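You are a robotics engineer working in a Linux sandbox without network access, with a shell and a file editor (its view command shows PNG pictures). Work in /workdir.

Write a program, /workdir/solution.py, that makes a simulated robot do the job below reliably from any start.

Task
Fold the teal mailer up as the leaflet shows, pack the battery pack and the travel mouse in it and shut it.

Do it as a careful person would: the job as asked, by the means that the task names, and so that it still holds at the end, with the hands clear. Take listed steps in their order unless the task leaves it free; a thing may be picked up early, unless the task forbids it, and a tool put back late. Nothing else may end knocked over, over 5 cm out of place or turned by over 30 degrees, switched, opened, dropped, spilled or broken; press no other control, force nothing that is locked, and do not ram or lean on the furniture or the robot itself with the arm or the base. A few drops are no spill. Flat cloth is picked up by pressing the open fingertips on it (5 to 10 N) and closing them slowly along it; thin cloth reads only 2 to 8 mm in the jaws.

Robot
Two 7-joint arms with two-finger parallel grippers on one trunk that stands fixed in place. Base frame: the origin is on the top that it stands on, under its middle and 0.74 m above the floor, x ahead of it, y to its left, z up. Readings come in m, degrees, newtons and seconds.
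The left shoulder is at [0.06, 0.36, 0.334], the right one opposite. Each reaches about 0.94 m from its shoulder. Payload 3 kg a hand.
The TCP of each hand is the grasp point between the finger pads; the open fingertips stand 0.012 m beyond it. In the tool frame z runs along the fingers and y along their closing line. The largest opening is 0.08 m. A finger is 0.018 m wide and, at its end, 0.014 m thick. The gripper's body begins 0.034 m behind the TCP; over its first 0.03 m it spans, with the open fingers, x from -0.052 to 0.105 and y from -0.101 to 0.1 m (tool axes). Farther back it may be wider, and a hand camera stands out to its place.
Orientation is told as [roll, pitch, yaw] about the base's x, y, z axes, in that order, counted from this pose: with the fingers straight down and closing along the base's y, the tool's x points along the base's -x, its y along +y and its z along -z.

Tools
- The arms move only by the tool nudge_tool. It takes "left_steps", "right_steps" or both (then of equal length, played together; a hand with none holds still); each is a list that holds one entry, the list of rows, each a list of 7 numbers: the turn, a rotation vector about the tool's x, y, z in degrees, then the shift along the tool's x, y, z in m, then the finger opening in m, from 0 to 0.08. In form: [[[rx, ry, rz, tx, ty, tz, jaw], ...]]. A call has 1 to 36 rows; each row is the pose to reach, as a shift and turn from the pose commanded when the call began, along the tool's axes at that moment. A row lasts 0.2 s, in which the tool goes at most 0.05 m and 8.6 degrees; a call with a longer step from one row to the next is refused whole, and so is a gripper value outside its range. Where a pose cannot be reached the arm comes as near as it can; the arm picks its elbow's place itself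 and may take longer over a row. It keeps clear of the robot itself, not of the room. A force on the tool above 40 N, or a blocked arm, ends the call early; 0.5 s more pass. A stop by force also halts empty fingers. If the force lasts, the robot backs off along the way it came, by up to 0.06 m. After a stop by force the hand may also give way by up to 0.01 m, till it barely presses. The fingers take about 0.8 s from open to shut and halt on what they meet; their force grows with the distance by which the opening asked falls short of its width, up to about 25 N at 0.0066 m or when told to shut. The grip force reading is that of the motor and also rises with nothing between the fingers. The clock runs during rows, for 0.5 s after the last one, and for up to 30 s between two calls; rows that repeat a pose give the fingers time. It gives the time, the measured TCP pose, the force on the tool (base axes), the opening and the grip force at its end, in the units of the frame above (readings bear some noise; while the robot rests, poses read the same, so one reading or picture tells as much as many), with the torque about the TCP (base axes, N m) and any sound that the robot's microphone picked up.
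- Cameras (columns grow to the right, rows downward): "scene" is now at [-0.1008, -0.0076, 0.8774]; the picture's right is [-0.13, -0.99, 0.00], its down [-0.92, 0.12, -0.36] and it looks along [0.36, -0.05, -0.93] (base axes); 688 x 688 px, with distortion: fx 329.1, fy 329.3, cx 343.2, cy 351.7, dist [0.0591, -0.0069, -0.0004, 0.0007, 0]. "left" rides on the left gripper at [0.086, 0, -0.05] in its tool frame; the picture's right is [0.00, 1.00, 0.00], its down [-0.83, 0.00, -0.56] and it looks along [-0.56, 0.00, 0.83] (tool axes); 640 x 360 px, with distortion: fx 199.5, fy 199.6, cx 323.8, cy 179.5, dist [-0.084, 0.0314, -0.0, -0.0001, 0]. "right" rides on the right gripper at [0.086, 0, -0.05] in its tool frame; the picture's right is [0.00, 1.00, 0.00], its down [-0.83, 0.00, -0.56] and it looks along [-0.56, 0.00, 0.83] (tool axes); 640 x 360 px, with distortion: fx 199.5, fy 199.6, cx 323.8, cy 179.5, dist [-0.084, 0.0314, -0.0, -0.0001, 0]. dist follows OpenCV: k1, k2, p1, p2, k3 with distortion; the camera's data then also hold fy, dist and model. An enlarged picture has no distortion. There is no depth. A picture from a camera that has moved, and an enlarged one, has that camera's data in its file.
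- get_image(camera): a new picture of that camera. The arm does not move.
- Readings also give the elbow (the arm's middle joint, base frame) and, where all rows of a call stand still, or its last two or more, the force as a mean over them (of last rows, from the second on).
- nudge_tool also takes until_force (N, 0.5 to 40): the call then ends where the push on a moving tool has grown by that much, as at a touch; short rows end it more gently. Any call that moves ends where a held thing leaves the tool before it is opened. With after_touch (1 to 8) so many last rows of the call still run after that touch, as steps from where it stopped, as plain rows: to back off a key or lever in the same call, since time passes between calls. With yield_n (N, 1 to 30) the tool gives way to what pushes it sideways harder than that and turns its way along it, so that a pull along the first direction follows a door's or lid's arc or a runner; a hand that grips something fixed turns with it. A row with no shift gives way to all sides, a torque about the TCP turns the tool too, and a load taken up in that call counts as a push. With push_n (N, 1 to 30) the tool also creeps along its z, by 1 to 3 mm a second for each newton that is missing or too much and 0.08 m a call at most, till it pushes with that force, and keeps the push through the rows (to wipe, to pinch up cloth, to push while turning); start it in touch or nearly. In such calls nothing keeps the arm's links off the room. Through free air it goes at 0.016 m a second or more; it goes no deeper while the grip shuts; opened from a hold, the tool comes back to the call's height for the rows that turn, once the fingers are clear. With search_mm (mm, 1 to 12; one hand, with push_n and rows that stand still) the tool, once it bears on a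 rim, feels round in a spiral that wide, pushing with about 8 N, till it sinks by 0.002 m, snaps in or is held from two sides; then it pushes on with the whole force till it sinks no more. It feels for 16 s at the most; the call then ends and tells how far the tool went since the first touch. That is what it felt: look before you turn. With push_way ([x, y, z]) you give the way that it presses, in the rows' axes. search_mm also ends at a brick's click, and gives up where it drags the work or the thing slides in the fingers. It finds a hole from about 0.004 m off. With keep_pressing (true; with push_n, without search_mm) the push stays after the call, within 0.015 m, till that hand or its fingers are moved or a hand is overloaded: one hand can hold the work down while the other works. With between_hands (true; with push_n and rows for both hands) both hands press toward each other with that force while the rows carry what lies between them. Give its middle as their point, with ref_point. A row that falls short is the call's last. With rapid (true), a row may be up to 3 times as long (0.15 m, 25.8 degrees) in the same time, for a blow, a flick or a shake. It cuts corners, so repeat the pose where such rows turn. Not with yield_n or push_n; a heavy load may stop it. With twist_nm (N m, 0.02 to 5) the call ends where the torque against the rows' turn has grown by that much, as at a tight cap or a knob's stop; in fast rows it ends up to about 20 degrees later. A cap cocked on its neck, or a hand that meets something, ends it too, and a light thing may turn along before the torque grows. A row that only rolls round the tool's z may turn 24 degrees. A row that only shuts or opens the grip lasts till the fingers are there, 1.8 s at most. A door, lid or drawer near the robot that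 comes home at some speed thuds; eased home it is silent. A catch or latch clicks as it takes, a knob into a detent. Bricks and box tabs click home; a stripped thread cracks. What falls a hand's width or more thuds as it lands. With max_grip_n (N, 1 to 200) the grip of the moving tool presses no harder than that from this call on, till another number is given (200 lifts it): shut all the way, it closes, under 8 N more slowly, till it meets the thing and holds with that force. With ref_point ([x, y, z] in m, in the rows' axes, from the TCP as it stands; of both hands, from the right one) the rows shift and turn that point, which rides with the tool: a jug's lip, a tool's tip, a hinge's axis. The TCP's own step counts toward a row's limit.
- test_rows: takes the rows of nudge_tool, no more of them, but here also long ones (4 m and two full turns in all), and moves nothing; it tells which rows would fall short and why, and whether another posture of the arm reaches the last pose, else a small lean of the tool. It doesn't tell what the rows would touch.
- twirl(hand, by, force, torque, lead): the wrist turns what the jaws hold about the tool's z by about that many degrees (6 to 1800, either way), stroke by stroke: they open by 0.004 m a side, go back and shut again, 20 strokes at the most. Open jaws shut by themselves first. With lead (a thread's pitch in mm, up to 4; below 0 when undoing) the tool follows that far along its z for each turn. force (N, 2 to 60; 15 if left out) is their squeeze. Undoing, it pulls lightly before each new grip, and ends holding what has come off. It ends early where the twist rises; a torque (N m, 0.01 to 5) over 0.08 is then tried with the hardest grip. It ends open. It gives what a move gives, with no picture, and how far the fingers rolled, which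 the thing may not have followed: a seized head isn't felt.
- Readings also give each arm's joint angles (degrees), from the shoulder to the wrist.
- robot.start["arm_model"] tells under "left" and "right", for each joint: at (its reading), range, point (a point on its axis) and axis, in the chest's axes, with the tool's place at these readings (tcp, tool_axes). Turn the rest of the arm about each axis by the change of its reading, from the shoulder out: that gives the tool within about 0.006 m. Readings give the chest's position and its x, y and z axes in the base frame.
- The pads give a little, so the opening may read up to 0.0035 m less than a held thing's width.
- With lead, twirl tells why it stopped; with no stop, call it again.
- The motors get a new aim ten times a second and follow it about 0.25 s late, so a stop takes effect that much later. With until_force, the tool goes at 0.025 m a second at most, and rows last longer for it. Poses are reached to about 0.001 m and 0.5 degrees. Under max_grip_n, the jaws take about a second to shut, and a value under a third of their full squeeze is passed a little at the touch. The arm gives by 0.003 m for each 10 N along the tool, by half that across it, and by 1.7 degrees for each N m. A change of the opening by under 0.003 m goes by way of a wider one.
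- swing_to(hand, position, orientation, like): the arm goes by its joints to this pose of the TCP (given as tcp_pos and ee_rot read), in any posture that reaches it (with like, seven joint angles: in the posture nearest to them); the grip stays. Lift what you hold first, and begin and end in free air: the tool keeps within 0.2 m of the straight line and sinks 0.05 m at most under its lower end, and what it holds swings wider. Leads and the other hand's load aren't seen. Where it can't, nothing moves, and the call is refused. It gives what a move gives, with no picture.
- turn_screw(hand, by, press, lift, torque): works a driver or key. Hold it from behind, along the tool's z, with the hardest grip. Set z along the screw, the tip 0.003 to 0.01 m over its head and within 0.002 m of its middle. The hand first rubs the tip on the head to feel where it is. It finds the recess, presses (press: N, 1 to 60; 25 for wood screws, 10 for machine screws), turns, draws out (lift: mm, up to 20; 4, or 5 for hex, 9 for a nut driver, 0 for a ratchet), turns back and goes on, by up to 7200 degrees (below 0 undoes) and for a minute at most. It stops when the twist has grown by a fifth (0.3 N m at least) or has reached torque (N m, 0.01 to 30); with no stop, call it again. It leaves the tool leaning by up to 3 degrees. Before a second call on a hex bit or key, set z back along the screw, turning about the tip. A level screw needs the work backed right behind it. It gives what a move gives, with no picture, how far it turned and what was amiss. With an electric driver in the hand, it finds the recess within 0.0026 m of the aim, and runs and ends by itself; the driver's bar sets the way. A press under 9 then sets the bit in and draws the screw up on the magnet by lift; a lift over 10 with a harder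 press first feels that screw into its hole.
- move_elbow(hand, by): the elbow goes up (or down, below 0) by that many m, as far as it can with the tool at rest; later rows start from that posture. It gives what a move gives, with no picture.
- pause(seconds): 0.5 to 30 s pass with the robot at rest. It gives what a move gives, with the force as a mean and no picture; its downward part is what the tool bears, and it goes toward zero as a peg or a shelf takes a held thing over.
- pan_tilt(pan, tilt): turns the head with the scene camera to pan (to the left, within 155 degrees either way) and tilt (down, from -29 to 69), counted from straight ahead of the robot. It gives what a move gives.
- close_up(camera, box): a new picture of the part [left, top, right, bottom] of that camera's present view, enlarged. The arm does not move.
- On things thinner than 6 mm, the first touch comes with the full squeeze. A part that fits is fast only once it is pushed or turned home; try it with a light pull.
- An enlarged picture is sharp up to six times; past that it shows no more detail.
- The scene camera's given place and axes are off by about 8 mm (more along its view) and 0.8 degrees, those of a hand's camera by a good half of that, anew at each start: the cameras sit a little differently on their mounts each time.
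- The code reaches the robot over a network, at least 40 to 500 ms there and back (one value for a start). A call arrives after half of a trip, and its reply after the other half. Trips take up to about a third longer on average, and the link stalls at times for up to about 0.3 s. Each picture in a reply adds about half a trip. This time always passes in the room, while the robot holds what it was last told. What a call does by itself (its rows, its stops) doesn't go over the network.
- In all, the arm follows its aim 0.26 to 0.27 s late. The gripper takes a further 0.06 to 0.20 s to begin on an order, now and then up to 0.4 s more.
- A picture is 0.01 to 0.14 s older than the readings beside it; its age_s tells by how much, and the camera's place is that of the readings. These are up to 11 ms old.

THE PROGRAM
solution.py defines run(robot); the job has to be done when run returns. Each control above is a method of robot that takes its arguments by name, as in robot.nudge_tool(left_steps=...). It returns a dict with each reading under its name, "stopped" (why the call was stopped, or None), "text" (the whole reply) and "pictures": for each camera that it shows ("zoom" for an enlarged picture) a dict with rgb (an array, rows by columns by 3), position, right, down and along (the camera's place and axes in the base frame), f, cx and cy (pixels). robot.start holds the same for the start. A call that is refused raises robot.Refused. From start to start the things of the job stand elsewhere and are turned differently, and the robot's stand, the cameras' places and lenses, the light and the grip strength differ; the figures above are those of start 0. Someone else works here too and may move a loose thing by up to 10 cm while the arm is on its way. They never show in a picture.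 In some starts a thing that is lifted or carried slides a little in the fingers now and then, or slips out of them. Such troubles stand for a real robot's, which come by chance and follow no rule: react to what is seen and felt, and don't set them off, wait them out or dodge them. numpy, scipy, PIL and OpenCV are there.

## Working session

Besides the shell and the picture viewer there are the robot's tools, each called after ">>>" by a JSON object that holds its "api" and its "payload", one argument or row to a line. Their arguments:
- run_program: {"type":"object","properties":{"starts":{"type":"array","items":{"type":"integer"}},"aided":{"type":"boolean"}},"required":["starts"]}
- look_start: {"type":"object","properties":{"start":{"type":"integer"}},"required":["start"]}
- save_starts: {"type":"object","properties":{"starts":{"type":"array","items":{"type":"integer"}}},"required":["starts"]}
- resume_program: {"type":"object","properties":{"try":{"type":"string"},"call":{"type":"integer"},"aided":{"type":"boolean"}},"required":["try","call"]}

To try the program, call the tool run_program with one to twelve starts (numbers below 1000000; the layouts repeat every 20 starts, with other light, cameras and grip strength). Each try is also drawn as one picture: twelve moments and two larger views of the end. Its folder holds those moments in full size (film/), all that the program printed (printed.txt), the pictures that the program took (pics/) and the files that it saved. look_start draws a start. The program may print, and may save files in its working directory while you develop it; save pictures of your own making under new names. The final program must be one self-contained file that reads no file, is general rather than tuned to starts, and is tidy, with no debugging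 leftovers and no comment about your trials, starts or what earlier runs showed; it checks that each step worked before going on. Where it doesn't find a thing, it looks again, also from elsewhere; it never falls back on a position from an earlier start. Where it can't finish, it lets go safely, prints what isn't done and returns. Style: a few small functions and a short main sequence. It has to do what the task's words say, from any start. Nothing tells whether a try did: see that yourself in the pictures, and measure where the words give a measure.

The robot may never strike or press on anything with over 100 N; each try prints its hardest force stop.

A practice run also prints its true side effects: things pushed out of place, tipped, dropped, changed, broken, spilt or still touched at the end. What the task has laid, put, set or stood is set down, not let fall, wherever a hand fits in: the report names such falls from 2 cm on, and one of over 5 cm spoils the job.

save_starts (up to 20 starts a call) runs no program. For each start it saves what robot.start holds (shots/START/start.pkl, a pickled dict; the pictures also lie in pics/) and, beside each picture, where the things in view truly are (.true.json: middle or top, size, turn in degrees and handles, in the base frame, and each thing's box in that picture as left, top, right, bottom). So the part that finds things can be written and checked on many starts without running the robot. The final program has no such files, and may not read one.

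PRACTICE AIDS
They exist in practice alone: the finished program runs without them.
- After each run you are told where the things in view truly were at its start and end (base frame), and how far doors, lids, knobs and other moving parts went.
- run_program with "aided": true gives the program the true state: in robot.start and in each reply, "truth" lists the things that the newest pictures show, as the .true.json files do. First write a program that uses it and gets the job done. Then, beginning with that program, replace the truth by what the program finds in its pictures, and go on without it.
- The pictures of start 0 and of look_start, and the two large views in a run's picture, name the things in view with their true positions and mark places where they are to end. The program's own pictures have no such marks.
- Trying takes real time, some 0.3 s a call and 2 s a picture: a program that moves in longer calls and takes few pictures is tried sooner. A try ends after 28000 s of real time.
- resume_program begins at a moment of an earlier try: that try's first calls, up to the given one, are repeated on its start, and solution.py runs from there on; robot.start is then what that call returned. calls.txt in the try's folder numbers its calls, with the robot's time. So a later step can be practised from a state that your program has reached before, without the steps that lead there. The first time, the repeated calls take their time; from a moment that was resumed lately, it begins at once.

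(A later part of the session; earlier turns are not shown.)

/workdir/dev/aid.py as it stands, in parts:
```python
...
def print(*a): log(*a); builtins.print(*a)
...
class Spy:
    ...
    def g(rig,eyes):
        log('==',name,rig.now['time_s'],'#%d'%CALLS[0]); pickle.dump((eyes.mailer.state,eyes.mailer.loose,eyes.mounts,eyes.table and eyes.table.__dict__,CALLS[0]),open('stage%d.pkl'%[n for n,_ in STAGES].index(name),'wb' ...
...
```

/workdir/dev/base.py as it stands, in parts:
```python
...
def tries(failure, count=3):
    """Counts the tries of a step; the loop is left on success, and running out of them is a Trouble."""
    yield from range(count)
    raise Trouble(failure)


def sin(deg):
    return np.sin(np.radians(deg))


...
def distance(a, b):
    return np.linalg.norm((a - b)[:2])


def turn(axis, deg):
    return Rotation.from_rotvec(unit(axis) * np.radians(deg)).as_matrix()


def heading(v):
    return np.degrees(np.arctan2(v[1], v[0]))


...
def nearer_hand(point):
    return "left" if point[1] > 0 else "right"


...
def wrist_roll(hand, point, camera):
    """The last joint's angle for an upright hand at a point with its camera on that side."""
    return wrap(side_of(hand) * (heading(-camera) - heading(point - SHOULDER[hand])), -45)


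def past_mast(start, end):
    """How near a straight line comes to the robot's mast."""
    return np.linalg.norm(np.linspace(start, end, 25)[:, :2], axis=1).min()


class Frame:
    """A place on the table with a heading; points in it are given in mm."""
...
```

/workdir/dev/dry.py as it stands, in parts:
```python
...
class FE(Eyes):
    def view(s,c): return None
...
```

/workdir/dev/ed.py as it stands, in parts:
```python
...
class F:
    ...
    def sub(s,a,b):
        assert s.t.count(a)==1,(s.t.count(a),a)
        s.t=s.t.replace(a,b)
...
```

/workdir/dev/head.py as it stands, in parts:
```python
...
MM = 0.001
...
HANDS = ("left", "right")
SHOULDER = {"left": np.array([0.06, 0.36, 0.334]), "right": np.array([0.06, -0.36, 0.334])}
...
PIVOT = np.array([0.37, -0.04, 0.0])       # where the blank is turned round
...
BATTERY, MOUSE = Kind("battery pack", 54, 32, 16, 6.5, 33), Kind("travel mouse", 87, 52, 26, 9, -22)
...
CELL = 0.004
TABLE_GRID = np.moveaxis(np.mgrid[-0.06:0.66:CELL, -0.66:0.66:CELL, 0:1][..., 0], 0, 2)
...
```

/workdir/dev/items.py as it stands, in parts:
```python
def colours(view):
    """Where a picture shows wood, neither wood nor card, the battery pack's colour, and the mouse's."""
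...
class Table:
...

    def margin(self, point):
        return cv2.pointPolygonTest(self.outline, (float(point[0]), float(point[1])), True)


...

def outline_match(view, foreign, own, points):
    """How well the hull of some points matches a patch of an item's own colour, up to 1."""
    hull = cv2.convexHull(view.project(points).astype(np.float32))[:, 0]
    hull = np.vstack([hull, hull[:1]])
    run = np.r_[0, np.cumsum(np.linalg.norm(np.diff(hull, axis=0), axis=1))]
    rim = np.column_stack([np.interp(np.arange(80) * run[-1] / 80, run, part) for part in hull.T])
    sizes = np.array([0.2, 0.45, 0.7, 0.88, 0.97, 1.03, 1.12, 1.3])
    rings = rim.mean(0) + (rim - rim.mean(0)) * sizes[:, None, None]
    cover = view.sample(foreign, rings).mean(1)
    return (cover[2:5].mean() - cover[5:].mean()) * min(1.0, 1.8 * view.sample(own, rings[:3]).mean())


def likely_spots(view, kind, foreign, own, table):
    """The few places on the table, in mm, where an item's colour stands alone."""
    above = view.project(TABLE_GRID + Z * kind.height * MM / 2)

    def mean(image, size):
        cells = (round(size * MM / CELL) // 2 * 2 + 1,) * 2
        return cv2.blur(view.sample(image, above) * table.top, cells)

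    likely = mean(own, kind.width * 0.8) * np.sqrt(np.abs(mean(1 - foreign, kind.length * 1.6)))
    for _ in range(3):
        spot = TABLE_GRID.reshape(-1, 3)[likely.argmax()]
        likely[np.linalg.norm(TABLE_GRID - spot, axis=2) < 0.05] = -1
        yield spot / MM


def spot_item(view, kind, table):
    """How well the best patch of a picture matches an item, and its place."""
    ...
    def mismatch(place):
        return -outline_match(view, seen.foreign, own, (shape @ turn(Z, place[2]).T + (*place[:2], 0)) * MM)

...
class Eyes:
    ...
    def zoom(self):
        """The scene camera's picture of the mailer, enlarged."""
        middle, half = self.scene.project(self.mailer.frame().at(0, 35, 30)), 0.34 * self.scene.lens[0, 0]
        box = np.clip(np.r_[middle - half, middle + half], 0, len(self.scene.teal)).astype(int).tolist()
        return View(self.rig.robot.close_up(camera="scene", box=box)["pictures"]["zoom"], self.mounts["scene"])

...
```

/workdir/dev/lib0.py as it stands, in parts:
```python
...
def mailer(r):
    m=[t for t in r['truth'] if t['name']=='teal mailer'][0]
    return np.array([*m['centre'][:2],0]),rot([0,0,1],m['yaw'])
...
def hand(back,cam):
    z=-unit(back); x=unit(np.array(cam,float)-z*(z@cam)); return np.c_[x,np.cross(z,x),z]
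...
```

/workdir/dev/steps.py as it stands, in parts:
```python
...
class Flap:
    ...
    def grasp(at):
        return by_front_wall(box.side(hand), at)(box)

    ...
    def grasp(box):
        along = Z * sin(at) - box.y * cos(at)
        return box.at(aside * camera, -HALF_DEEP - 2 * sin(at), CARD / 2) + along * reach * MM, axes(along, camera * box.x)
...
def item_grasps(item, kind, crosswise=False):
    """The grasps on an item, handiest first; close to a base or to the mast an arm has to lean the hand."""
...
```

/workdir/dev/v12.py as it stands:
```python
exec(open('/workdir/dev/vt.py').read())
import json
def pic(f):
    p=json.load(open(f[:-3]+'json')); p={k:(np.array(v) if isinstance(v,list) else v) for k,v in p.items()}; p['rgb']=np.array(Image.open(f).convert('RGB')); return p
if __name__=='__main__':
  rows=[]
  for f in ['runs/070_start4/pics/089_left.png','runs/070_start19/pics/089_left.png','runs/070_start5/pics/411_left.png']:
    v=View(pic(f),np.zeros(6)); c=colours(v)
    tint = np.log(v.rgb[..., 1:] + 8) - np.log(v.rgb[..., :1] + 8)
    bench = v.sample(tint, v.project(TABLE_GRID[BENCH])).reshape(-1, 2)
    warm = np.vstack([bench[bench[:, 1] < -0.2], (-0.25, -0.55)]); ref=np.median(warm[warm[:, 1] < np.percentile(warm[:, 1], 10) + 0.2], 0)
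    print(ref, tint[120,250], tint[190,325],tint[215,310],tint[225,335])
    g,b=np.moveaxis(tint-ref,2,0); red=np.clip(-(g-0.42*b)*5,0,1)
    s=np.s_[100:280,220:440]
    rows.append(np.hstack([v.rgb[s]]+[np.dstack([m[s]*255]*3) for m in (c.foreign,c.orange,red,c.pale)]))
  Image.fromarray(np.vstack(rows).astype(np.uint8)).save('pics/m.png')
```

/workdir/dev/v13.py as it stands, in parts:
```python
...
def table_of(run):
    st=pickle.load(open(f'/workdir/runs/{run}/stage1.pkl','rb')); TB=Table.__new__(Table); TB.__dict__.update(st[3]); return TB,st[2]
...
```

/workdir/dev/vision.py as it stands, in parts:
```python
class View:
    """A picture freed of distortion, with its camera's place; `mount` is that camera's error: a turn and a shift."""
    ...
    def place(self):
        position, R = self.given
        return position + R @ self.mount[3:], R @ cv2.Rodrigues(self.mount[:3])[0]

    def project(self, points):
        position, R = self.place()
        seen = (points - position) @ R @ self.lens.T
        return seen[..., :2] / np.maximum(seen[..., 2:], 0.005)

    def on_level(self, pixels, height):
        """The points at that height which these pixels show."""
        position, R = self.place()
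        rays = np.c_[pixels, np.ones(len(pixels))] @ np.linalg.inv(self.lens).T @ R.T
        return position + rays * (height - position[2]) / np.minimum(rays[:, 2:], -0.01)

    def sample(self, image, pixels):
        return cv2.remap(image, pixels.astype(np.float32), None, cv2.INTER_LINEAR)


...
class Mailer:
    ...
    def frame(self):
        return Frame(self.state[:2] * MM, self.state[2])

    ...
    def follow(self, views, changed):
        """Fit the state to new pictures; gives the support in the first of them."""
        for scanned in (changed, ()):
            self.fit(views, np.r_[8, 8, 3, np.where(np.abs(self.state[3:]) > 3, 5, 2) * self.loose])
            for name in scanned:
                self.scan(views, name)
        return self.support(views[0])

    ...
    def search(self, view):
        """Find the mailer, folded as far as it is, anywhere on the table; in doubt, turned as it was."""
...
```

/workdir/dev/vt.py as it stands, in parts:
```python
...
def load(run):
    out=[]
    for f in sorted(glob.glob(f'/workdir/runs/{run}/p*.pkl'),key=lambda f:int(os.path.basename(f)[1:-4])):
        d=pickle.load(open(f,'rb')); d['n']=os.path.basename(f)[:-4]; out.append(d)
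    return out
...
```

```bash
cd /workdir; cat dev/vt.py; cat dev/v13.py; cat dev/v14.py; cat dev/v15.py; cat dev/v16.py; cat dev/dry.py
```

```text
"""offline perception harness"""
import sys,glob,pickle,time,os
os.environ['OMP_NUM_THREADS']='1'; os.environ['OPENBLAS_NUM_THREADS']='1'
exec(''.join(open('/workdir/dev/%s.py'%f).read() for f in ('head','base','vision','items')))
cv2.setNumThreads(1)
from PIL import Image
np.set_printoptions(precision=2,suppress=True,linewidth=200)
a=open('/workdir/dev/aid.py').read(); exec(a[a.index('PARTS='):a.index('def note')])
NAME=lambda k:k.replace('lid wing','wing').replace('tuck flap','tuck')
def tangles(d): return {NAME(t['name'][12:]):t['now'] for t in d['truth'] if 'now' in t and 'mailer' in t['name']}
def load(run):
    out=[]
    for f in sorted(glob.glob(f'/workdir/runs/{run}/p*.pkl'),key=lambda f:int(os.path.basename(f)[1:-4])):
        d=pickle.load(open(f,'rb')); d['n']=os.path.basename(f)[:-4]; out.append(d)
    return out
def views(d,mounts,cams=None): return [View(p,mounts['scene' if c=='zoom' else c]) for c,p in d['pictures'].items() if not cams or c in cams]
def err(M,d):
    t=true_box(d); f=M.frame(); return np.r_[t.local(f.origin)[:2],wrap(f.yaw-t.yaw)]
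def calibrate(D):
    mounts={c:np.zeros(6) for c in ('scene','left','right')}; M=Mailer()
    sc=M.search(views(D[0],mounts,['scene'])[0]); e0=err(M,D[0])
    V=[v for d in D[1:6] for v in views(d,mounts)]+views(D[0],mounts,['left','right'])
    slack=np.zeros(19); slack[:3]=10,10,3
    n=M.fit(V,slack,list(mounts.values())); return M,mounts,sc,e0,n,V
def draw(M,v,zoom=1):
    im=cv2.resize(np.clip(v.rgb*1.3,0,255).astype(np.uint8),None,fx=zoom,fy=zoom,interpolation=cv2.INTER_CUBIC)
    o,m,_=M.in_sight(v); P=lambda p:tuple(np.round((p+.5)*zoom-.5).astype(int))
    for p in v.project(M.placed(M.state,o,m)): cv2.circle(im,P(np.clip(p,-9999,9999)),1,(255,0,0),-1)
    e=M.edges(v,2)
    for p in v.project(M.placed(M.state,e.owner,e.marks)): cv2.circle(im,P(p),1,(255,255,0),-1)
    return im
exec(open('/workdir/dev/v12.py').read().split("if __name__")[0])
def table_of(run):
    st=pickle.load(open(f'/workdir/runs/{run}/stage1.pkl','rb')); TB=Table.__new__(Table); TB.__dict__.update(st[3]); return TB,st[2]
def tf(t,kind): return Frame(t['centre'],t['yaw']+90*(kind is MOUSE))
def res(v,kind,TB,T):
    s,f=spot_item(v,kind,TB); e=T.local(f.origin); return '%.2f(%.0f,%.0f,%.0f)'%(s,e[0],e[1],wrap(2*(f.yaw-T.yaw))/2)
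for run in sys.argv[2:]:
    TB,mounts=table_of(run); D=load(run); places={BATTERY:[],MOUSE:[]}; out={BATTERY:[],MOUSE:[]}
    for d in D:
        for kind in places:
            t=[t for t in d['truth'] if t['name']==kind.name]
            if t and t[0]['centre'][2]<0.0145 and all(distance(tf(t[0],kind).origin,p.origin)>.002 for p in places[kind]):
                if d['tag']=='find' or 'f' not in sys.argv[1]: places[kind].append(tf(t[0],kind))
                if d['tag']=='find' and 'f' in sys.argv[1]:
                    out[kind].append('F '+' '.join(res(v,kind,TB,places[kind][-1]) for v in views(d,mounts)))
    n=0
    if 'c' in sys.argv[1]:
      for f in sorted(glob.glob(f'/workdir/runs/{run}/pics/*t.png')):
        p=json.load(open(f[:-3]+'json'))
        if p['position'][2]>.15 or p['along'][2]>-.5: continue
        tcp=np.array(p['position'])+np.array(p['along'])*0.125
        for kind in places:
            near=sorted(places[kind],key=lambda T:distance(T.origin,tcp))
            if near and distance(near[0].origin,tcp)<.035 and len([o for o in out[kind] if o[0]=='C'])<3:
                out[kind].append('C '+res(View(pic(f),mounts[f.split('_')[-1][:-4]]),kind,TB,near[0]))
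    for kind in out: print(run[4:],kind.name[0],' | '.join(out[kind]))
exec(open('/workdir/dev/v13.py').read().split("for run in sys")[0])
rows=[]
def tile(v,P,r):
    c=v.project(P); sc=v.lens[0,0]*r/np.linalg.norm(P-v.place()[0]); g=np.moveaxis(np.mgrid[-1:1:110j,-1:1:110j][::-1],0,2)*sc+c
    R,G,B=np.moveaxis(v.rgb,2,0); hue=(G-B)/np.maximum(R-B,8)
    tint = np.log(v.rgb[..., 1:] + 8) - np.log(v.rgb[..., :1] + 8)
    bench = v.sample(tint, v.project(TABLE_GRID[BENCH])).reshape(-1, 2); hb=v.sample(hue, v.project(TABLE_GRID[BENCH])).ravel()
    ref=np.median(hb[bench[:,1]<-.2]) if (bench[:,1]<-.2).any() else .55
    h=np.clip((ref-hue)*500,0,255)*(R-B>12)
    t=np.hstack([v.sample(v.rgb,g),np.dstack([v.sample(np.float32(h),g)]*3)]).astype(np.uint8); cv2.putText(t,'%.2f'%ref,(112,12),0,.4,(0,255,0)); return t
for run in ['070_start%d'%i for i in (1,2,10,11,13,17,19)]:
    TB,mounts=table_of(run); D=load(run); d=[d for d in D if d['tag']=='find'][0]; V=views(d,mounts)
    P=np.array([t for t in d['truth'] if t['name']==BATTERY.name][0]['centre']); ball=[t for t in d['truth'] if 'ball' in t['name']]
    row=[tile(V[0],P,.06),tile(V[1],P,.06),tile(V[2],P,.06),tile(V[2],np.array(ball[0]['centre']) if ball else P,.06)]
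    for f in sorted(glob.glob(f'/workdir/runs/{run}/pics/*t.png')):
        p=json.load(open(f[:-3]+'json')); tcp=np.array(p['position'])+np.array(p['along'])*0.125
        if p['position'][2]<.15 and distance(tcp,P)<.04: row.append(tile(View(pic(f),mounts[f.split('_')[-1][:-4]]),P,.06)); break
    else: row.append(row[0]*0)
    rows.append(np.hstack(row))
Image.fromarray(np.vstack(rows)).save('pics/m.png')
exec(open('/workdir/dev/vt.py').read())
rows=[]
for a in sys.argv[1:]:
    run,n=a.split(':'); d=pickle.load(open(f'runs/{run}/p{n}.pkl','rb')); _,ch,before,after,loose,mounts=d['tag']
    M=Mailer(); M.state=after.copy(); M.loose=loose
    rows.append(np.hstack([cv2.resize(im,(im.shape[1]*300//im.shape[0],300)) for im in (draw(M,v) for v in views(d,mounts))]))
w=max(r.shape[1] for r in rows)
Image.fromarray(np.vstack([np.pad(r,((0,0),(0,w-r.shape[1]),(0,0))) for r in rows])).save('pics/m.png')
exec(open('/workdir/dev/vt.py').read())
KK,WW,PP=map(float,sys.argv[1].split(",")); sh=lambda k:''.join(w[0] for w in k.split()).upper() if ' ' in k else k
for run in sys.argv[2:]:
    out=[]; t0=time.time(); n=0
    for d in load(run):
        if d['tag'][0]!='look' or not d['tag'][1] or not tangles(d): continue
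        _,ch,before,after,loose,mounts=d['tag']; M=Mailer(); M.state=before.copy(); M.loose=loose; T=tangles(d)
        M.state[:3]=after[:3]
        for k in ('tuck','left wing','right wing'):
            if k in T and 'lid' in T and k not in ch and abs(M[k]-T[k])>25 and 'lid' in ch and T['lid']<40: M[k]=T[k]
        M.follow(views(d,mounts),ch); n+=1
        e=[f"{sh(k)}{T[k]:.0f}{M[k]-T[k]:+.0f}" for k in ch if k in T and abs(M[k]-T[k])>4]
        if e: out.append(d['n']+':'+','.join(e))
    print(run[4:],n,'%.1fs'%((time.time()-t0)/max(n,1)),' '.join(out),flush=True)
import sys; sys.path.insert(0,'/workdir/dev')
from mock import Mock
exec(''.join(open('/workdir/dev/%s.py'%f).read() for f in ('head','base','vision','items','steps','job')))
def trace(*a,**k): pass
peek=note=trace
m=Mock(); rig=Rig(m); Rig.holds=lambda s,h,t: s.jaw[h]==0 and s.pose(h)[0][2]<.235
class FT:
    free_edge=True
    def __init__(s,e): s.edge=e
    def margin(s,p): return min(s.edge-p[0],.54-p[1],p[1]+.66)
class FE(Eyes):
    def view(s,c): return None
    def look(s,*ch):
        if 'front wall' in ch and s.mailer['front wall']>50: s.mailer['front wall']=88
        return s.mailer.frame()
    def find(s,k): return ITEMS[k]
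    def is_packed(s,k): return k in PACKED
ITEMS={}; PACKED=set(); CUR=[None]
def spot_item(v,k,t): CUR[0]=k; return 1,ITEMS[k]
_si,_li,_dr=shift_item,lay_in,drag
def shift_item(rig,item,g,goal):
    _si(rig,item,g,goal); b=SHOULDER[g.hand]; ITEMS[CUR[0]]=Frame(goal,item.yaw+heading(goal-b)-heading(item.origin-b)); print('  shift',CUR[0].name,g.hand,g.lean,goal.round(3))
def lay_in(rig,box,g,k): _li(rig,box,g,k); PACKED.add(k)
def drag(rig,box,by): _dr(rig,box,by); eyes.mailer.put(Frame(box.origin+by*.75,box.yaw))
_ss=seat_tabs
def seat_tabs(*a):
    try: _ss(*a)
    except Trouble: pass
eyes=FE(rig)
exec(open(sys.argv[1]).read())
```

```bash
cd /workdir; cp dev/items.py dev/items_080.py; cp dev/job.py dev/job_080.py; cp dev/steps.py dev/steps_080.py
cat > /tmp/b1.py <<'E'
sys_args=None
exec(open('/workdir/dev/v13.py').read().split("for run in sys")[0])
run='080_start55'; TB,mounts=table_of(run)
print(TB.outline[:,0].round(3).tolist())
T=Frame((.393,-.375),134+90)
rows=[]
for n in ('049_scene','051_right','057_right','065_right','073_right','061_left'):
    v=View(pic(f'/workdir/runs/{run}/pics/{n}.png'),mounts[n[4:]]); s,f=spot_item(v,MOUSE,TB)
    C=colours(v)
    print(n,'%.2f'%s,f.origin[:2],round(f.yaw),[p[:2].round() for p in likely_spots(v,MOUSE,C.foreign,C.pale,TB)])
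    P=T.origin; c=v.project(P); sc=v.lens[0,0]*.1/np.linalg.norm(P-v.place()[0]); g=np.moveaxis(np.mgrid[-1:1:160j,-1:1:160j][::-1],0,2)*sc+c
    top=cv2.remap(TB.top,((v.on_level(g.reshape(-1,2),0)-TABLE_GRID[0,0])[:,1::-1]/CELL).reshape(160,160,2).astype(np.float32),None,cv2.INTER_LINEAR)
    rows.append(np.vstack([v.sample(v.rgb,g)]+[np.dstack([m*255]*3) for m in (v.sample(C.foreign,g),v.sample(C.pale,g),top)]))
Image.fromarray(np.hstack(rows).astype(np.uint8)).save('/workdir/pics/m.png')
E
python /tmp/b1.py
```

```text
[[0.42800000309944153, 0.5040000081062317], [0.42399999499320984, 0.656000018119812], [-0.05999999865889549, 0.656000018119812], [-0.05999999865889549, -0.2879999876022339], [0.12800000607967377, -0.40799999237060547], [0.17599999904632568, -0.42399999499320984], [0.20399999618530273, -0.42399999499320984], [0.42399999499320984, -0.40799999237060547], [0.42800000309944153, -0.40400001406669617]]
049_scene 0.38 [ 0.06 -0.  ] 26 [array([72., -4.]), array([20., -8.]), array([ 52., 288.])]
051_right 0.45 [ 0.01 -0.01] 48 [array([ 36., -16.]), array([360.,  56.]), array([264., 232.])]
057_right 0.44 [ 0.01 -0.01] 77 [array([36., -8.]), array([ 28., 144.]), array([-60., 560.])]
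065_right 0.46 [ 0.02 -0.01] 53 [array([ 32., -12.]), array([132., 208.]), array([ 80., 204.])]
073_right 0.46 [ 0.01 -0.01] 58 [array([ 32., -20.]), array([ 112., -332.]), array([ 8., 24.])]
061_left 0.43 [0.01 0.01] 125 [array([32.,  8.]), array([ 396., -360.]), array([-12.,  32.])]
```

View /workdir/pics/m.png

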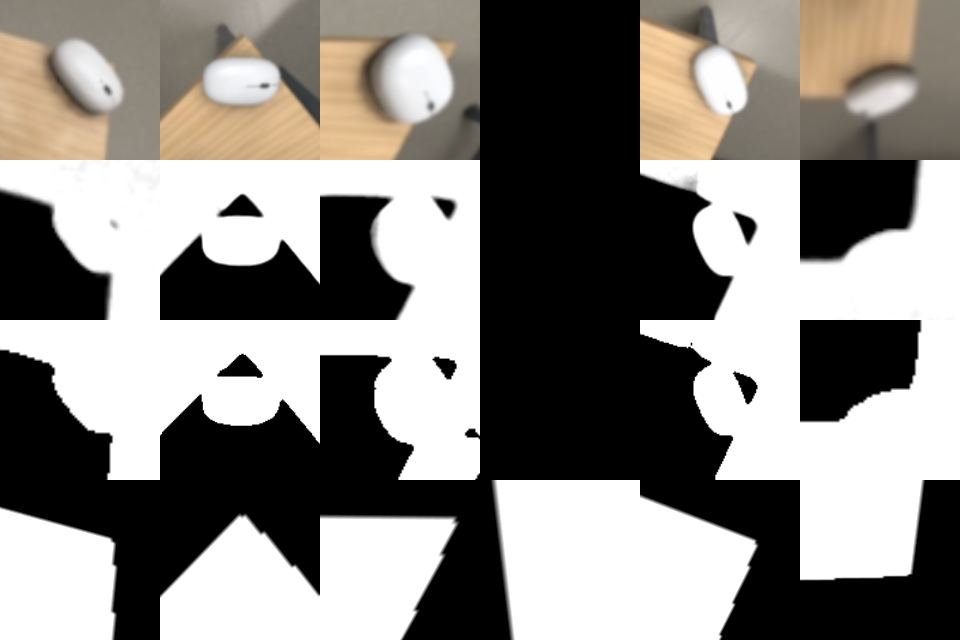

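```bash
cd /workdir; for r in $(ls -d runs/07[01]_start* runs/072* runs/079* runs/080*); do echo "$(basename $r) $(grep -h 'edge' $r/log.txt | head -1 | cut -c1-11) $(grep -h 'find p' $r/log.txt | awk '{k=$3; s=$0; sub(/.*0.00 /,"",s); sub(/ err.*/,"",s); gsub(/ +/," ",s); split(s,a,"]"); gsub(/[\[]/,"",a[1]); split(a[1],b," "); key=sprintf("%.2f,%.2f",b[1],b[2]); if (!(k in lx) || (lx[k]-b[1])^2+(ly[k]-b[2])^2>0.00005) {o[k]=o[k]" "key; lx[k]=b[1]; ly[k]=b[2]}} END{print "B" o["battery"] " | M" o["travel"]}')"; done
```

```text
070_start1 edge 0.472  B 0.14,0.02 0.38,0.30 | M 0.30,-0.48 0.36,-0.22
070_start10 edge 0.476  B 0.29,0.18 0.39,0.29 | M 0.30,-0.43 0.36,-0.22 0.38,-0.20
070_start11 edge 0.476  B 0.39,0.26 0.38,0.29 | M 0.29,-0.38 0.36,-0.22
070_start13 edge 0.472  B 0.35,0.16 0.38,0.29 | M 0.30,-0.48 0.36,-0.23
070_start17 edge 0.472  B 0.34,0.17 0.39,0.29 | M 0.30,-0.48 0.36,-0.23 0.38,-0.15
070_start18 edge 0.472  B 0.10,0.17 0.36,0.23 | M 0.30,-0.38 0.36,-0.22
070_start19 edge 0.472  B 0.41,0.24 | M 0.25,-0.38
070_start2 edge 0.476  B 0.41,0.18 0.39,0.29 | M 0.30,-0.38 0.36,-0.22
070_start4 edge 0.428  B 0.20,0.05 | M 0.25,-0.48
070_start5 edge 0.476  B 0.23,0.16 0.28,0.23 0.39,0.29 | M 0.30,-0.38
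070_start7 edge 0.472  B 0.34,0.29 0.36,0.23 | M 0.30,-0.38 0.36,-0.22
070_start8 edge 0.472  B 0.29,0.20 0.35,0.19 0.39,0.29 | M 0.30,-0.48 0.36,-0.22
071_start20 edge 0.476  B 0.27,0.32 0.36,0.22 | M 0.31,-0.38 0.36,-0.23
071_start23 edge 0.472  B 0.17,0.10 0.39,0.29 | M 0.30,-0.48 0.36,-0.22
071_start24 edge 0.424  B 0.20,0.05 0.39,0.29 | M 0.25,-0.48 0.37,-0.23
071_start25 edge 0.472  B 0.23,0.16 0.39,0.29 | M 0.30,-0.38 0.36,-0.23
071_start29 edge 0.472  B 0.42,0.01 0.38,0.29 | M 0.30,-0.48 0.36,-0.22
071_start32 edge 0.472  B 0.23,0.32 0.36,0.22 | M 0.30,-0.38 0.36,-0.22
071_start33 edge 0.472  B 0.35,0.16 0.39,0.29 | M 0.31,-0.48
071_start35 edge 0.428  B 0.31,0.55 0.37,0.23 | M 0.16,-0.14 0.34,-0.37 0.37,-0.24
071_start36 edge 0.428  B 0.31,0.15 0.39,0.29 | M 0.25,-0.48 0.36,-0.23
071_start39 edge 0.472  B 0.41,0.24 0.39,0.29 | M 0.25,-0.38 0.36,-0.23
072_start29  B | M
079_start26 edge 0.544  B 0.28,-0.45 0.39,-0.41 | M 0.12,0.18 0.39,-0.32 0.39,-0.29
079_start34 edge 0.548  B 0.30,-0.36 0.36,-0.23 | M 0.24,0.23 0.39,0.32
080_start40 edge 0.476  B 0.27,0.32 | M 0.30,-0.38
080_start41 edge 0.472  B 0.14,0.02 0.38,0.29 | M 0.30,-0.48 0.36,-0.22
080_start43 edge 0.472  B 0.17,0.09 0.38,0.29 | M 0.30,-0.48 0.36,-0.22
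080_start44 edge 0.428  B 0.20,0.05 0.39,0.29 | M 0.25,-0.48 0.36,-0.23
080_start45 edge 0.476  B 0.23,0.16 0.39,0.29 | M 0.30,-0.38
080_start46 edge 0.544  B 0.28,-0.45 0.36,-0.49 | M 0.11,0.17 0.39,-0.38
080_start51 edge 0.472  B 0.39,0.26 0.38,0.29 | M 0.29,-0.38 0.36,-0.22
080_start53 edge 0.472  B 0.35,0.16 0.39,0.29 | M 0.30,-0.48 0.36,-0.21
080_start54 edge 0.548  B 0.30,-0.36 | M 0.24,0.23 0.39,0.33
080_start55 edge 0.428  B 0.31,0.55 | M 0.17,-0.14
080_start56 edge 0.428  B 0.31,0.15 0.39,0.29 0.34,0.21 0.36,0.22 | M 0.26,-0.48 0.36,-0.23
080_start58 edge 0.472  B 0.10,0.17 0.37,-0.23 | M 0.30,-0.38 0.36,-0.22
```

```bash
cd /workdir; cat dev/ed.py; python - <<'E'
import sys; sys.path.insert(0,'dev')
from ed import F
with F('items') as f:
    f.sub('''    def margin(self, point):''','''    def behind(self, view, pixels):
        """For rows of pixels, whether the table top is what lies behind them."""
        cells = (view.on_level(pixels.reshape(-1, 2), 0) - TABLE_GRID[0, 0])[:, 1::-1] / CELL
        return view.sample(self.top, cells.reshape(pixels.shape))

    def margin(self, point):''')
    f.sub('def outline_match(view, foreign, own, points):','def outline_match(view, foreign, own, table, points):')
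    f.sub('''    cover = view.sample(foreign, rings).mean(1)
    return (cover[2:5].mean() - cover[5:].mean()) * min(1.0, 1.8 * view.sample(own, rings[:3]).mean())''',
'''    cover, backed = view.sample(foreign, rings), table.behind(view, rings[5:])
    bare = ((1 - cover[5:]) * backed).mean() / max(backed.mean(), 0.6)
    return (cover[2:5].mean() + bare - 1) * min(1.0, 1.8 * view.sample(own, rings[:3]).mean())''')
    f.sub('''        return cv2.blur(view.sample(image, above) * table.top, cells)
''','''        return cv2.blur(view.sample(image, above) * table.top, cells) / np.maximum(cv2.blur(table.top, cells), 0.6)
''')
    f.sub('''    for _ in range(3):
        spot = TABLE''','''    for _ in range(4):
        spot = TABLE''')
    f.sub("outline_match(view, seen.foreign, own, (shape","outline_match(view, seen.foreign, own, table, (shape")
E
python /tmp/b1.py | tail -6
(python dev/v13.py fc 080_start41 080_start44 080_start46 080_start54 080_start56 071_start35 > /tmp/o1.txt &
python dev/v13.py fc 080_start43 080_start51 080_start53 080_start58 071_start24 071_start36 > /tmp/o2.txt; wait); cat /tmp/o1.txt /tmp/o2.txt
```

```text
import re
class F:
    def __init__(s,n): s.n='/workdir/dev/%s.py'%n; s.t=open(s.n).read()
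    def __enter__(s): return s
    def __exit__(s,e,*a):
        if not e: open(s.n,'w').write(s.t)
    def sub(s,a,b):
        assert s.t.count(a)==1,(s.t.count(a),a)
        s.t=s.t.replace(a,b)
    def put(s,name,new):
        m=re.search(r'^def %s\(.*?(?=\n\n\n\S|\n?\Z)'%name,s.t,re.S|re.M); assert m,name
        s.t=s.t[:m.start()]+new.strip('\n')+s.t[m.end():] if new else s.t[:m.start()-3]+s.t[m.end():]
049_scene 0.58 [ 0.4  -0.38] 44 [array([72., -4.]), array([ 168., -404.]), array([ -24., -304.]), array([ 388., -376.])]
051_right 0.76 [ 0.39 -0.38] 44 [array([ 392., -372.]), array([ 36., -16.]), array([ 120., -352.]), array([360.,  56.])]
057_right 0.67 [ 0.39 -0.38] 43 [array([36., -8.]), array([ 392., -376.]), array([ 28., 144.]), array([-60., 560.])]
065_right 0.46 [ 0.02 -0.01] 53 [array([ 32., -12.]), array([132., 208.]), array([ 80., 204.]), array([  4., 592.])]
073_right 0.75 [ 0.39 -0.37] 42 [array([ 392., -376.]), array([ 32., -20.]), array([ 116., -340.]), array([  80., -304.])]
061_left 0.48 [ 0.39 -0.39] 44 [array([32.,  8.]), array([ 212., -416.]), array([ 264., -416.]), array([ 400., -364.])]
start41 b F 0.60(2,1,2) 0.70(-2,-0,-1) 0.69(-1,3,1) | F 0.65(2,-1,-2) 0.79(0,1,0) 0.39(2,0,-0) | F 0.51(2,-2,-5) 0.53(6,15,5) 0.29(264,560,-10) | C 0.80(-1,1,-1) | C 0.84(0,0,1) | C 0.73(-0,2,1)
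start41 t F 0.72(-1,3,1) 0.40(252,-487,38) 0.90(2,1,-0) | F 0.80(-0,3,0) 0.44(19,5,-3) 0.88(1,-2,-0) | C 0.93(1,-0,-0) | C 0.95(1,-1,0) | C 0.77(1,-4,1)
start44 b F 0.65(2,-0,2) 0.74(2,-1,-0) 0.70(0,-2,-1) | F 0.63(2,0,1) 0.79(1,-1,-2) 0.23(538,-769,47) | F 0.40(9,0,2) 0.50(-4,-6,2) 0.26(-297,-556,-13) | C 0.93(1,-1,0) | C 0.82(-0,-0,0) | C 0.69(-1,-2,0)
start44 t F 0.37(150,-503,-31) 0.48(195,-508,-50) 0.89(2,2,-1) | F 0.79(1,3,1) 0.48(-28,-422,75) 0.87(0,-1,-1) | C 0.97(-1,1,-0) | C 0.92(0,1,1) | C 0.74(0,1,2)
start46 b F 0.57(3,1,2) 0.20(-447,-590,31) 0.74(1,-0,0) | F 0.59(2,0,-2) 0.21(-394,-681,23) 0.67(-1,1,2) | F 0.45(1,5,5) 0.40(-1,3,-4) 0.06(12,-24,51) | C -0.00(454,626,0) | C 0.00(454,626,0) | C 0.87(-0,1,0)
start46 t F 0.80(2,2,-1) 0.80(-5,-2,-2) 0.63(-8,17,-5) | F 0.77(1,2,-0) 0.45(-437,-338,45) 0.87(-1,-1,0) | C 0.99(2,2,-1) | C 0.93(0,1,-0) | C 0.83(0,4,-1)
start54 b F 0.62(4,-0,-1) 0.08(696,3,-69) 0.76(1,0,1)
start54 t F 0.77(-3,4,1) 0.82(1,-2,1) 0.52(205,-262,-56) | F 0.78(-1,7,1) 0.85(-0,0,0) 0.52(28,-509,-88) | C 0.99(0,1,-0)
start56 b F 0.62(1,1,-2) 0.77(1,3,2) 0.25(283,674,-30) | F 0.50(3,-0,-5) 0.71(1,2,-1) 0.27(697,553,-63) | F 0.62(0,2,-3) 0.76(-1,2,2) 0.35(0,-3,-34) | F 0.64(1,-0,-5) 0.78(-0,2,0) 0.47(4,-3,5) | F 0.39(4,3,17) 0.49(6,12,-3) 0.26(283,506,-22) | C 0.83(0,2,-1) | C 0.04(206,65,-2) | C 0.06(208,59,81)
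start56 t F 0.37(136,-512,-85) 0.47(194,-504,-51) 0.91(0,2,-1) | F 0.75(1,6,1) 0.46(16,19,-68) 0.88(0,-1,-1) | C 0.99(-2,-0,0) | C 0.96(-0,1,1) | C 0.82(-1,2,1)
start35 b F 0.55(3,-2,1) 0.82(-2,-1,1) 0.15(-648,441,8) | F 0.59(3,-0,2) 0.65(1,-1,-2) 0.30(-4,-1,28) | F 0.44(-10,3,8) 0.39(10,-11,3) 0.14(-315,-170,9) | C -0.00(-413,-623,0) | C 0.81(0,0,0) | C 0.89(-1,-0,-0)
start35 t F 0.77(1,3,0) 0.70(8,-7,2) 0.81(-2,-1,-1) | F 0.66(-1,6,3) 0.47(-21,-499,-87) 0.78(-1,1,-2) | F 0.72(0,6,-0) 0.54(11,6,-9) 0.88(-1,1,-1) | C 0.99(-0,1,0) | C 0.87(-2,1,-0) | C 0.93(-1,2,-1)
start43 b F 0.66(5,-1,-0) 0.69(2,3,2) 0.68(4,1,1) | F 0.65(2,-2,-4) 0.81(2,-0,0) 0.23(113,868,-3) | F 0.50(4,-2,-14) 0.57(4,10,18) 0.24(252,521,-13) | C 0.91(2,1,1) | C 0.83(1,-1,-2) | C 0.79(1,-2,-1)
start43 t F 0.56(-2,3,3) 0.40(241,-512,-49) 0.88(3,1,-0) | F 0.75(-1,2,1) 0.51(6,4,-4) 0.88(0,-2,-0) | C 0.79(-25,-50,-4) | C 0.96(1,-1,0) | C 0.75(0,-1,1)
start51 b F 0.63(1,-2,-3) 0.80(1,-0,1) 0.34(-1,-11,-61) | F 0.61(0,-2,-4) 0.82(0,-1,0) 0.31(-4,-11,-67) | F 0.47(-1,-1,-17) 0.55(-1,6,3) 0.26(291,455,-27) | C 0.80(-2,1,-0) | C 0.86(-2,1,-1) | C 0.78(-3,2,-2)
start51 t F 0.64(-4,2,-0) 0.37(180,-41,-84) 0.86(-0,-0,-0) | F 0.79(-3,3,0) 0.52(4,5,-3) 0.88(-1,-2,-0) | C 0.94(-1,-1,-0) | C 0.96(-1,-0,-1) | C 0.85(-2,-1,0)
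start53 b F 0.69(3,-2,-2) 0.75(3,1,1) 0.50(-187,765,9) | F 0.66(2,-2,-3) 0.79(1,-0,0) 0.49(106,917,-3) | F 0.46(3,-1,8) 0.58(-0,5,2) 0.50(313,554,-23) | C 0.83(-92,26,-5) | C 0.83(-0,-2,-1) | C 0.77(-0,-4,-1)
start53 t F 0.61(-2,3,1) 0.46(247,-513,-48) 0.91(2,1,-0) | F 0.80(-0,2,1) 0.45(2,-416,82) 0.89(0,-2,-1) | C 0.94(1,1,-0) | C 0.97(2,0,-0) | C 0.80(1,1,1)
start58 b F 0.62(2,2,3) 0.71(-1,-1,-0) 0.67(-1,2,4) | F 0.59(1,2,3) 0.23(9,1,-14) 0.66(2,1,-1) | F 0.57(1,-2,-1) 0.52(0,1,-2) 0.70(1,-2,-2) | C 0.79(-1,-0,0) | C 0.84(-1,-0,-0) | C 0.74(-1,-3,-0)
start58 t F 0.61(-3,1,-0) 0.44(256,-415,-48) 0.88(1,-0,-1) | F 0.72(-3,2,1) 0.46(160,-394,-78) 0.88(-1,-3,-1) | C 0.39(142,-206,-52) | C 0.36(52,-110,-76) | C 0.92(0,-0,-0)
start24 b F 0.62(4,1,1) 0.72(4,-1,-0) 0.71(1,-1,-0) | F 0.63(3,0,1) 0.77(0,-1,-0) 0.22(538,-767,45) | F 0.34(16,1,19) 0.42(20,-8,86) 0.23(-289,-556,-24) | C 0.91(0,-0,1) | C 0.82(-1,-1,1) | C 0.68(-1,-2,2)
start24 t F 0.37(147,-503,-29) 0.47(198,-506,-49) 0.90(2,2,-1) | F 0.71(1,4,1) 0.48(10,9,-21) 0.87(1,-1,-1) | C 0.98(-2,0,-0) | C 0.93(0,0,0) | C 0.72(-0,-0,3)
start36 b F 0.64(2,-1,-3) 0.78(2,2,2) 0.31(289,677,-42) | F 0.50(0,-2,-3) 0.77(1,-0,0) 0.32(700,552,-61) | F 0.39(-5,-0,-17) 0.44(5,9,41) 0.32(287,396,46) | C 0.84(2,0,-1) | C 0.92(-86,-137,27) | C 0.92(-86,-137,27)
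start36 t F 0.37(151,-507,-34) 0.46(196,-506,-49) 0.86(3,2,-1) | F 0.72(1,3,0) 0.48(5,-1,9) 0.84(1,-2,-2) | C 0.80(16,87,-5) | C 0.89(1,1,-3) | C 0.76(1,1,2)
```

```bash
cd /workdir; python - <<'E'
import sys; sys.path.insert(0,'dev')
from ed import F
with F('items') as f:
    f.sub("if match > 0.55:","if match > 0.6:")
    f.sub('''        mailer, views = self.mailer, [self.zoom(), *map(self.view, HANDS)]
        expected = mailer.state.copy()
        support, nearby = mailer.follow(views, changed), mailer.state.copy()
        if support < 0.5:
            mailer.state = expected
            mailer.search(views[0])
            if mailer.follow(views, changed) < max(0.4, support + 0.03):
                mailer.state = nearby
        return mailer.frame()
''','''        mailer, expected = self.mailer, self.mailer.state.copy()
        for attempt in tries("the mailer is out of sight", 2):
            views = [self.view("scene") if attempt else self.zoom(), *map(self.view, HANDS)]
            support, nearby = mailer.follow(views, changed), mailer.state.copy()
            if support < 0.5:
                mailer.state = expected.copy()
                mailer.search(views[0])
                if mailer.follow(views, changed) < max(0.4, support + 0.03):
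                    mailer.state = nearby
            if max(map(mailer.support, views)) > 0.1:
                return mailer.frame()
            mailer.state = expected.copy()
''')
with F('steps') as f:
    f.sub('''        room = min(0.012, table.margin(spot) - kind.length * MM / 2, *(distance(spot, p) - gap for p, gap in keep_off),
''','''        on_table = 3 * (table.margin(spot) - kind.length * MM / 2 - 0.008)
        room = min(0.012, on_table, *(distance(spot, p) - gap for p, gap in keep_off),
''')
with F('job') as f:
    f.sub('''    """Move aside each item that the blank would sweep as it is turned."""
    box, middles = eyes.mailer.frame(), [PIVOT] if eyes.table.free_edge else [PIVOT, X * (eyes.table.edge - 0.26)]''',
'''    """Move aside each item that the blank would sweep as it is turned, or that lies between the arms."""
    box, middles = eyes.mailer.frame(), (PIVOT, X * (eyes.table.edge - 0.26))''')
    f.sub("np.clip(distance(item.origin, SHOULDER[grasp.hand]), 0.28, 0.315)","np.clip(distance(item.origin, SHOULDER[grasp.hand]), 0.25, 0.315)")
    f.sub('''        fit = [g for g in item_grasps(item, kind, True) if not g.lean and g.hand == nearer_hand(item.origin)]
        return fit or item_grasps(item, kind)
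''','''        grasps = [grasp for grasp in item_grasps(item, kind) if grasp.hand == nearer_hand(item.origin)]
        return [grasp for grasp in grasps if not grasp.lean and grasp.width == kind.width] or grasps
''')
with F('steps') as f:
    f.sub("def item_grasps(item, kind, crosswise=False):","def item_grasps(item, kind):")
    f.sub("2 if crosswise or kind.length > 70 else 1","2 if kind.length > 70 else 1")
E
cat > /tmp/c1.py <<'E'
import json,glob,pickle
exec(''.join(open('/workdir/dev/%s.py'%f).read() for f in ('head','base','vision','items','steps','job')))
for s in range(20):
    T={}
    for f in glob.glob(f'/workdir/shots/{s}/**/*.true.json',recursive=True):
        j=json.load(open(f)); j=j if isinstance(j,list) else j.get('things',j)
        for t in j: T[t['name']]=t
    out=[]
    for kind in (BATTERY,MOUSE):
        t=T.get(kind.name)
        if not t: out.append('-'); continue
        it=Frame(t['centre'],t['yaw']+90*(kind is MOUSE)); o=f'{kind.name[0]}{it.origin[:2].round(2)}'
        for MAST_ROOM in (.135,.125,.12):
            g=item_grasps(it,kind); o+=' | '+','.join(f'{x.hand[0]}{x.lean}'+('L' if x.width!=kind.width else '') for x in g[:3])
        out.append(o)
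    print(s,'   '.join(out))
E
python /tmp/c1.py
```

```text
0 b[0.27 0.32] | l24L | l24L | l24L   t[ 0.3  -0.38] | r16 | r16 | r16
1 b[0.14 0.02] | l0,l0L,r0 | l0,l0L,r0 | l0,l0L,r0   t[ 0.3  -0.48] | r16 | r16 | r16
2 b[0.41 0.18] | l0,l0L,l0 | l0,l0L,l0 | l0,l0L,l0   t[ 0.3  -0.38] | r16 | r16 | r16
3 b[0.17 0.09] | l16L,l16,l20L | l16L,l16,l20L | l16L,l16,l20L   t[ 0.3  -0.48] | r16 | r16 | r16
4 b[0.2  0.06] | l0,l0L,l0L | l0,l0L,l0L | l0,l0L,l0L   t[ 0.26 -0.48] | r24 | r24 | r24
5 b[0.23 0.16] | l16,l16L,r0 | l16,l16L,r0 | l16,l16L,r0   t[ 0.3  -0.38] | r16 | r16 | r16
6 b[ 0.28 -0.45] | r20L,r28 | r20L,r28 | r20L,r28   t[0.12 0.18] | r36 | r36 | r36
7 b[0.34 0.29] | l16L,l16 | l16L,l16 | l16L,l16   t[ 0.3  -0.38] | r16 | r16 | r16
8 b[0.29 0.21] | l16,l24L,l36L | l16,l24L,l36L | l16,l24L,l36L   t[ 0.3  -0.48] | r16 | r16 | r16
9 b[0.42 0.01] | l0L,l0,l0L | l0L,l0,l0L | l0L,l0,l0L   t[ 0.3  -0.48] | r16 | r16 | r16
10 b[0.29 0.18] | l16,l16L,r0L | l16,l16L,r0L | l16,l16L,r0L   t[ 0.3  -0.43] | r16 | r16 | r16
11 b[0.39 0.26] | l0,l0L,l0 | l0,l0L,l0 | l0,l0L,l0   t[ 0.29 -0.38] | r20 | r20 | r20
12 b[0.24 0.32] | l36L | l36L | l36L   t[ 0.3  -0.38] | r16 | r16 | r16
13 b[0.35 0.16] | l0,l0L,l0L | l0,l0L,l0L | l0,l0L,l0L   t[ 0.3  -0.48] | r16 | r16 | r16
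14 b[ 0.3  -0.36] | r16L | r16L | r16L   t[0.24 0.23] | l28,r0 | l28,r0 | l28,r0
15 b[0.31 0.55] | l16L,l16,l16 | l16L,l16,l16 | l16L,l16,l16   t[ 0.16 -0.14] | r24,l16 | r24,l0 | r24,l0
16 b[0.31 0.15] | l0,l0L,l0 | l0,l0L,l0 | l0,l0L,l0   t[ 0.26 -0.48] | r24 | r24 | r24
17 b[0.34 0.17] | l0,l0L,l0 | l0,l0L,l0 | l0,l0L,l0   t[ 0.3  -0.48] | r16 | r16 | r16
18 b[0.1  0.17] | r24 | r24 | r24   t[ 0.3  -0.38] | r16 | r16 | r16
19 b[0.41 0.24] | l0,l0L,l0L | l0,l0L,l0L | l0,l0L,l0L   t[ 0.25 -0.38] | r32 | r32 | r32
```

```bash
cd /workdir; grep -n "item\|shifted\|close " runs/070_start18/log.txt runs/080_start58/log.txt | cut -c1-220 | head -20; cat >> /tmp/c1.py <<'E'
    if s in (18,):
        t=T[BATTERY.name]; it=Frame(t['centre'],t['yaw']); print(t)
        for hand in HANDS:
          for q in range(4):
            camera=turn(Z,90*q)@it.x
            print(hand,q,round(heading(camera)),'roll %.0f'%wrist_roll(hand,it.origin,camera),[(lean,round(distance(it.origin-camera*.21*sin(lean),SHOULDER[hand]),3),round(past_mast(SHOULDER[hand],it.origin-camera*.21*sin(lean)),3)) for lean in (0,16,24,32,36,40)])
E
python /tmp/c1.py | tail -11
```

```text
runs/070_start18/log.txt:120:  close battery pack 0.80 [0.104 0.174] 177 err [ 0.3 -0.2] 1
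runs/070_start18/log.txt:121:item t=656 l p[0.1039, 0.1668, 0.018] d[-0.  -0.5 -0.5] F[-0.5, 0.4, 0.5] g0.0537 q[ 74  13   4 167 -16  32   1]
runs/070_start18/log.txt:122:shifted t=662 l p[0.3686, 0.2203, 0.0194] d[-0.6 -0.   0.4] F[0.5, 1.0, 0.2] g0.0537 q[ 46  24 -16 144   0  45 -12]
runs/070_start18/log.txt:125:  close battery pack 0.84 [0.362 0.226] -131 err [-0.2  2. ] -0
runs/070_start18/log.txt:126:item t=686 l p[0.363, 0.2264, 0.0192] d[0.6 0.2 0.4] F[0.3, -0.2, 0.7] g0.0314 q[ 24  17   0 165   1  -2  72]
runs/070_start18/log.txt:134:  close travel mouse 0.90 [ 0.304 -0.381] 6 err [0.7 0.5] -0
runs/070_start18/log.txt:135:item t=726 r p[0.3083, -0.3803, 0.0219] d[ 0.5 -0.1  0.2] F[0.1, -0.7, 0.3] g0.05 q[ -6  11   0 169 -11  16   0]
runs/070_start18/log.txt:136:shifted t=732 r p[0.3669, -0.222, 0.0227] d[-0.1  0.6  0.5] F[-1.0, 0.5, -0.8] g0.05 q[  9  17  13 154 -16  25   3]
runs/070_start18/log.txt:139:  close travel mouse 0.95 [ 0.364 -0.224] 35 err [ 0.4 -0. ] 0
runs/070_start18/log.txt:140:item t=754 r p[0.3643, -0.2235, 0.0211] d[ 0.6  0.7 -0.2] F[-0.6, -0.2, -0.2] g0.0502 q[ 24  17   0 164   2  -1 -12]
runs/080_start58/log.txt:119:  close battery pack 0.79 [0.103 0.174] -4 err [-0.7 -0.2] 0
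runs/080_start58/log.txt:120:item t=652 r p[0.1068, 0.1734, 0.0192] d[-1.5 -0.1  0.2] F[0.4, -0.1, -0.5] g0.0314 q[ 76  34   6 123  41  33  48]
runs/080_start58/log.txt:121:shifted t=660 r p[0.3702, -0.2306, 0.0334] d[0. 0. 0.] F[0.3, 0.8, 3.7] g0.0314 q[ 36  15 -14 156  73  28  17]
runs/080_start58/log.txt:126:  close battery pack 0.84 [ 0.369 -0.227] -66 err [-0.7 -0. ] -0
runs/080_start58/log.txt:127:item t=682 r p[0.3678, -0.2278, 0.0186] d[-0.9 -0.5 -0.2] F[-0.4, 0.0, 0.0] g0.0311 q[ 23  17  -1 164  -5  -1 -86]
runs/080_start58/log.txt:135:  close travel mouse 0.92 [ 0.305 -0.38 ] 6 err [ 0.2 -0.4] -0
runs/080_start58/log.txt:136:item t=728 r p[0.3085, -0.3794, 0.0227] d[ 0.4 -0.1  1. ] F[-0.1, -0.8, 0.6] g0.0497 q[ -4  10  -1 169 -10  16  -1]
runs/080_start58/log.txt:137:shifted t=733 r p[0.3674, -0.2224, 0.0233] d[0.4 0.2 1.1] F[-0.9, 0.1, -1.0] g0.0497 q[ 11  17  11 154 -16  25   3]
runs/080_start58/log.txt:140:  close travel mouse 0.94 [ 0.364 -0.224] 35 err [-0.2 -1. ] 0
runs/080_start58/log.txt:141:item t=755 r p[0.3631, -0.2237, 0.0215] d[-0.5  0.4  0.2] F[0.2, -0.1, 0.1] g0.0496 q[ 24  16   0 165  -1  -1 -11]
18 b[0.1  0.17] | r24 | r24 | r24   t[ 0.3  -0.38] | r16 | r16 | r16
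{'name': 'battery pack', 'centre': [0.104, 0.174, 0.008], 'size': [0.054, 0.032, 0.016], 'yaw': -4.0, 'tilt': 0, 'foot_top_z': [0.0, 0.016]}
left 0 -4 roll -107 [(0, np.float64(0.191), np.float64(0.203)), (16, np.float64(0.182), np.float64(0.184)), (24, np.float64(0.185), np.float64(0.181)), (32, np.float64(0.19), np.float64(0.182)), (36, np.float64(0.194), np.float64(0.184)), (40, np.float64(0.198), np.float64(0.186))]
left 1 86 roll -17 [(0, np.float64(0.191), np.float64(0.203)), (16, np.float64(0.247), np.float64(0.153)), (24, np.float64(0.274), np.float64(0.132)), (32, np.float64(0.299), np.float64(0.115)), (36, np.float64(0.311), np.float64(0.108)), (40, np.float64(0.323), np.float64(0.102))]
left 2 176 roll 73 [(0, np.float64(0.191), np.float64(0.203)), (16, np.float64(0.216), np.float64(0.235)), (24, np.float64(0.231), np.float64(0.253)), (32, np.float64(0.248), np.float64(0.272)), (36, np.float64(0.257), np.float64(0.28)), (40, np.float64(0.265), np.float64(0.287))]
left 3 -94 roll -197 [(0, np.float64(0.191), np.float64(0.203)), (16, np.float64(0.137), np.float64(0.256)), (24, np.float64(0.112), np.float64(0.282)), (32, np.float64(0.091), np.float64(0.306)), (36, np.float64(0.082), np.float64(0.318)), (40, np.float64(0.074), np.float64(0.329))]
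right 0 -4 roll -91 [(0, np.float64(0.536), np.float64(0.089)), (16, np.float64(0.538), np.float64(0.051)), (24, np.float64(0.542), np.float64(0.033)), (32, np.float64(0.546), np.float64(0.015)), (36, np.float64(0.548), np.float64(0.007)), (40, np.float64(0.551), np.float64(0.002))]
right 1 86 roll -181 [(0, np.float64(0.536), np.float64(0.089)), (16, np.float64(0.478), np.float64(0.09)), (24, np.float64(0.45), np.float64(0.09)), (32, np.float64(0.425), np.float64(0.091)), (36, np.float64(0.412), np.float64(0.091)), (40, np.float64(0.401), np.float64(0.091))]
right 2 176 roll 89 [(0, np.float64(0.536), np.float64(0.089)), (16, np.float64(0.54), np.float64(0.127)), (24, np.float64(0.544), np.float64(0.144)), (32, np.float64(0.549), np.float64(0.159)), (36, np.float64(0.551), np.float64(0.166)), (40, np.float64(0.554), np.float64(0.173))]
right 3 -94 roll -1 [(0, np.float64(0.536), np.float64(0.089)), (16, np.float64(0.594), np.float64(0.089)), (24, np.float64(0.621), np.float64(0.089)), (32, np.float64(0.647), np.float64(0.089)), (36, np.float64(0.659), np.float64(0.089)), (40, np.float64(0.671), np.float64(0.089))]
19 b[0.41 0.24] | l0,l0L,l0L | l0,l0L,l0L | l0,l0L,l0L   t[ 0.25 -0.38] | r32 | r32 | r32
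```

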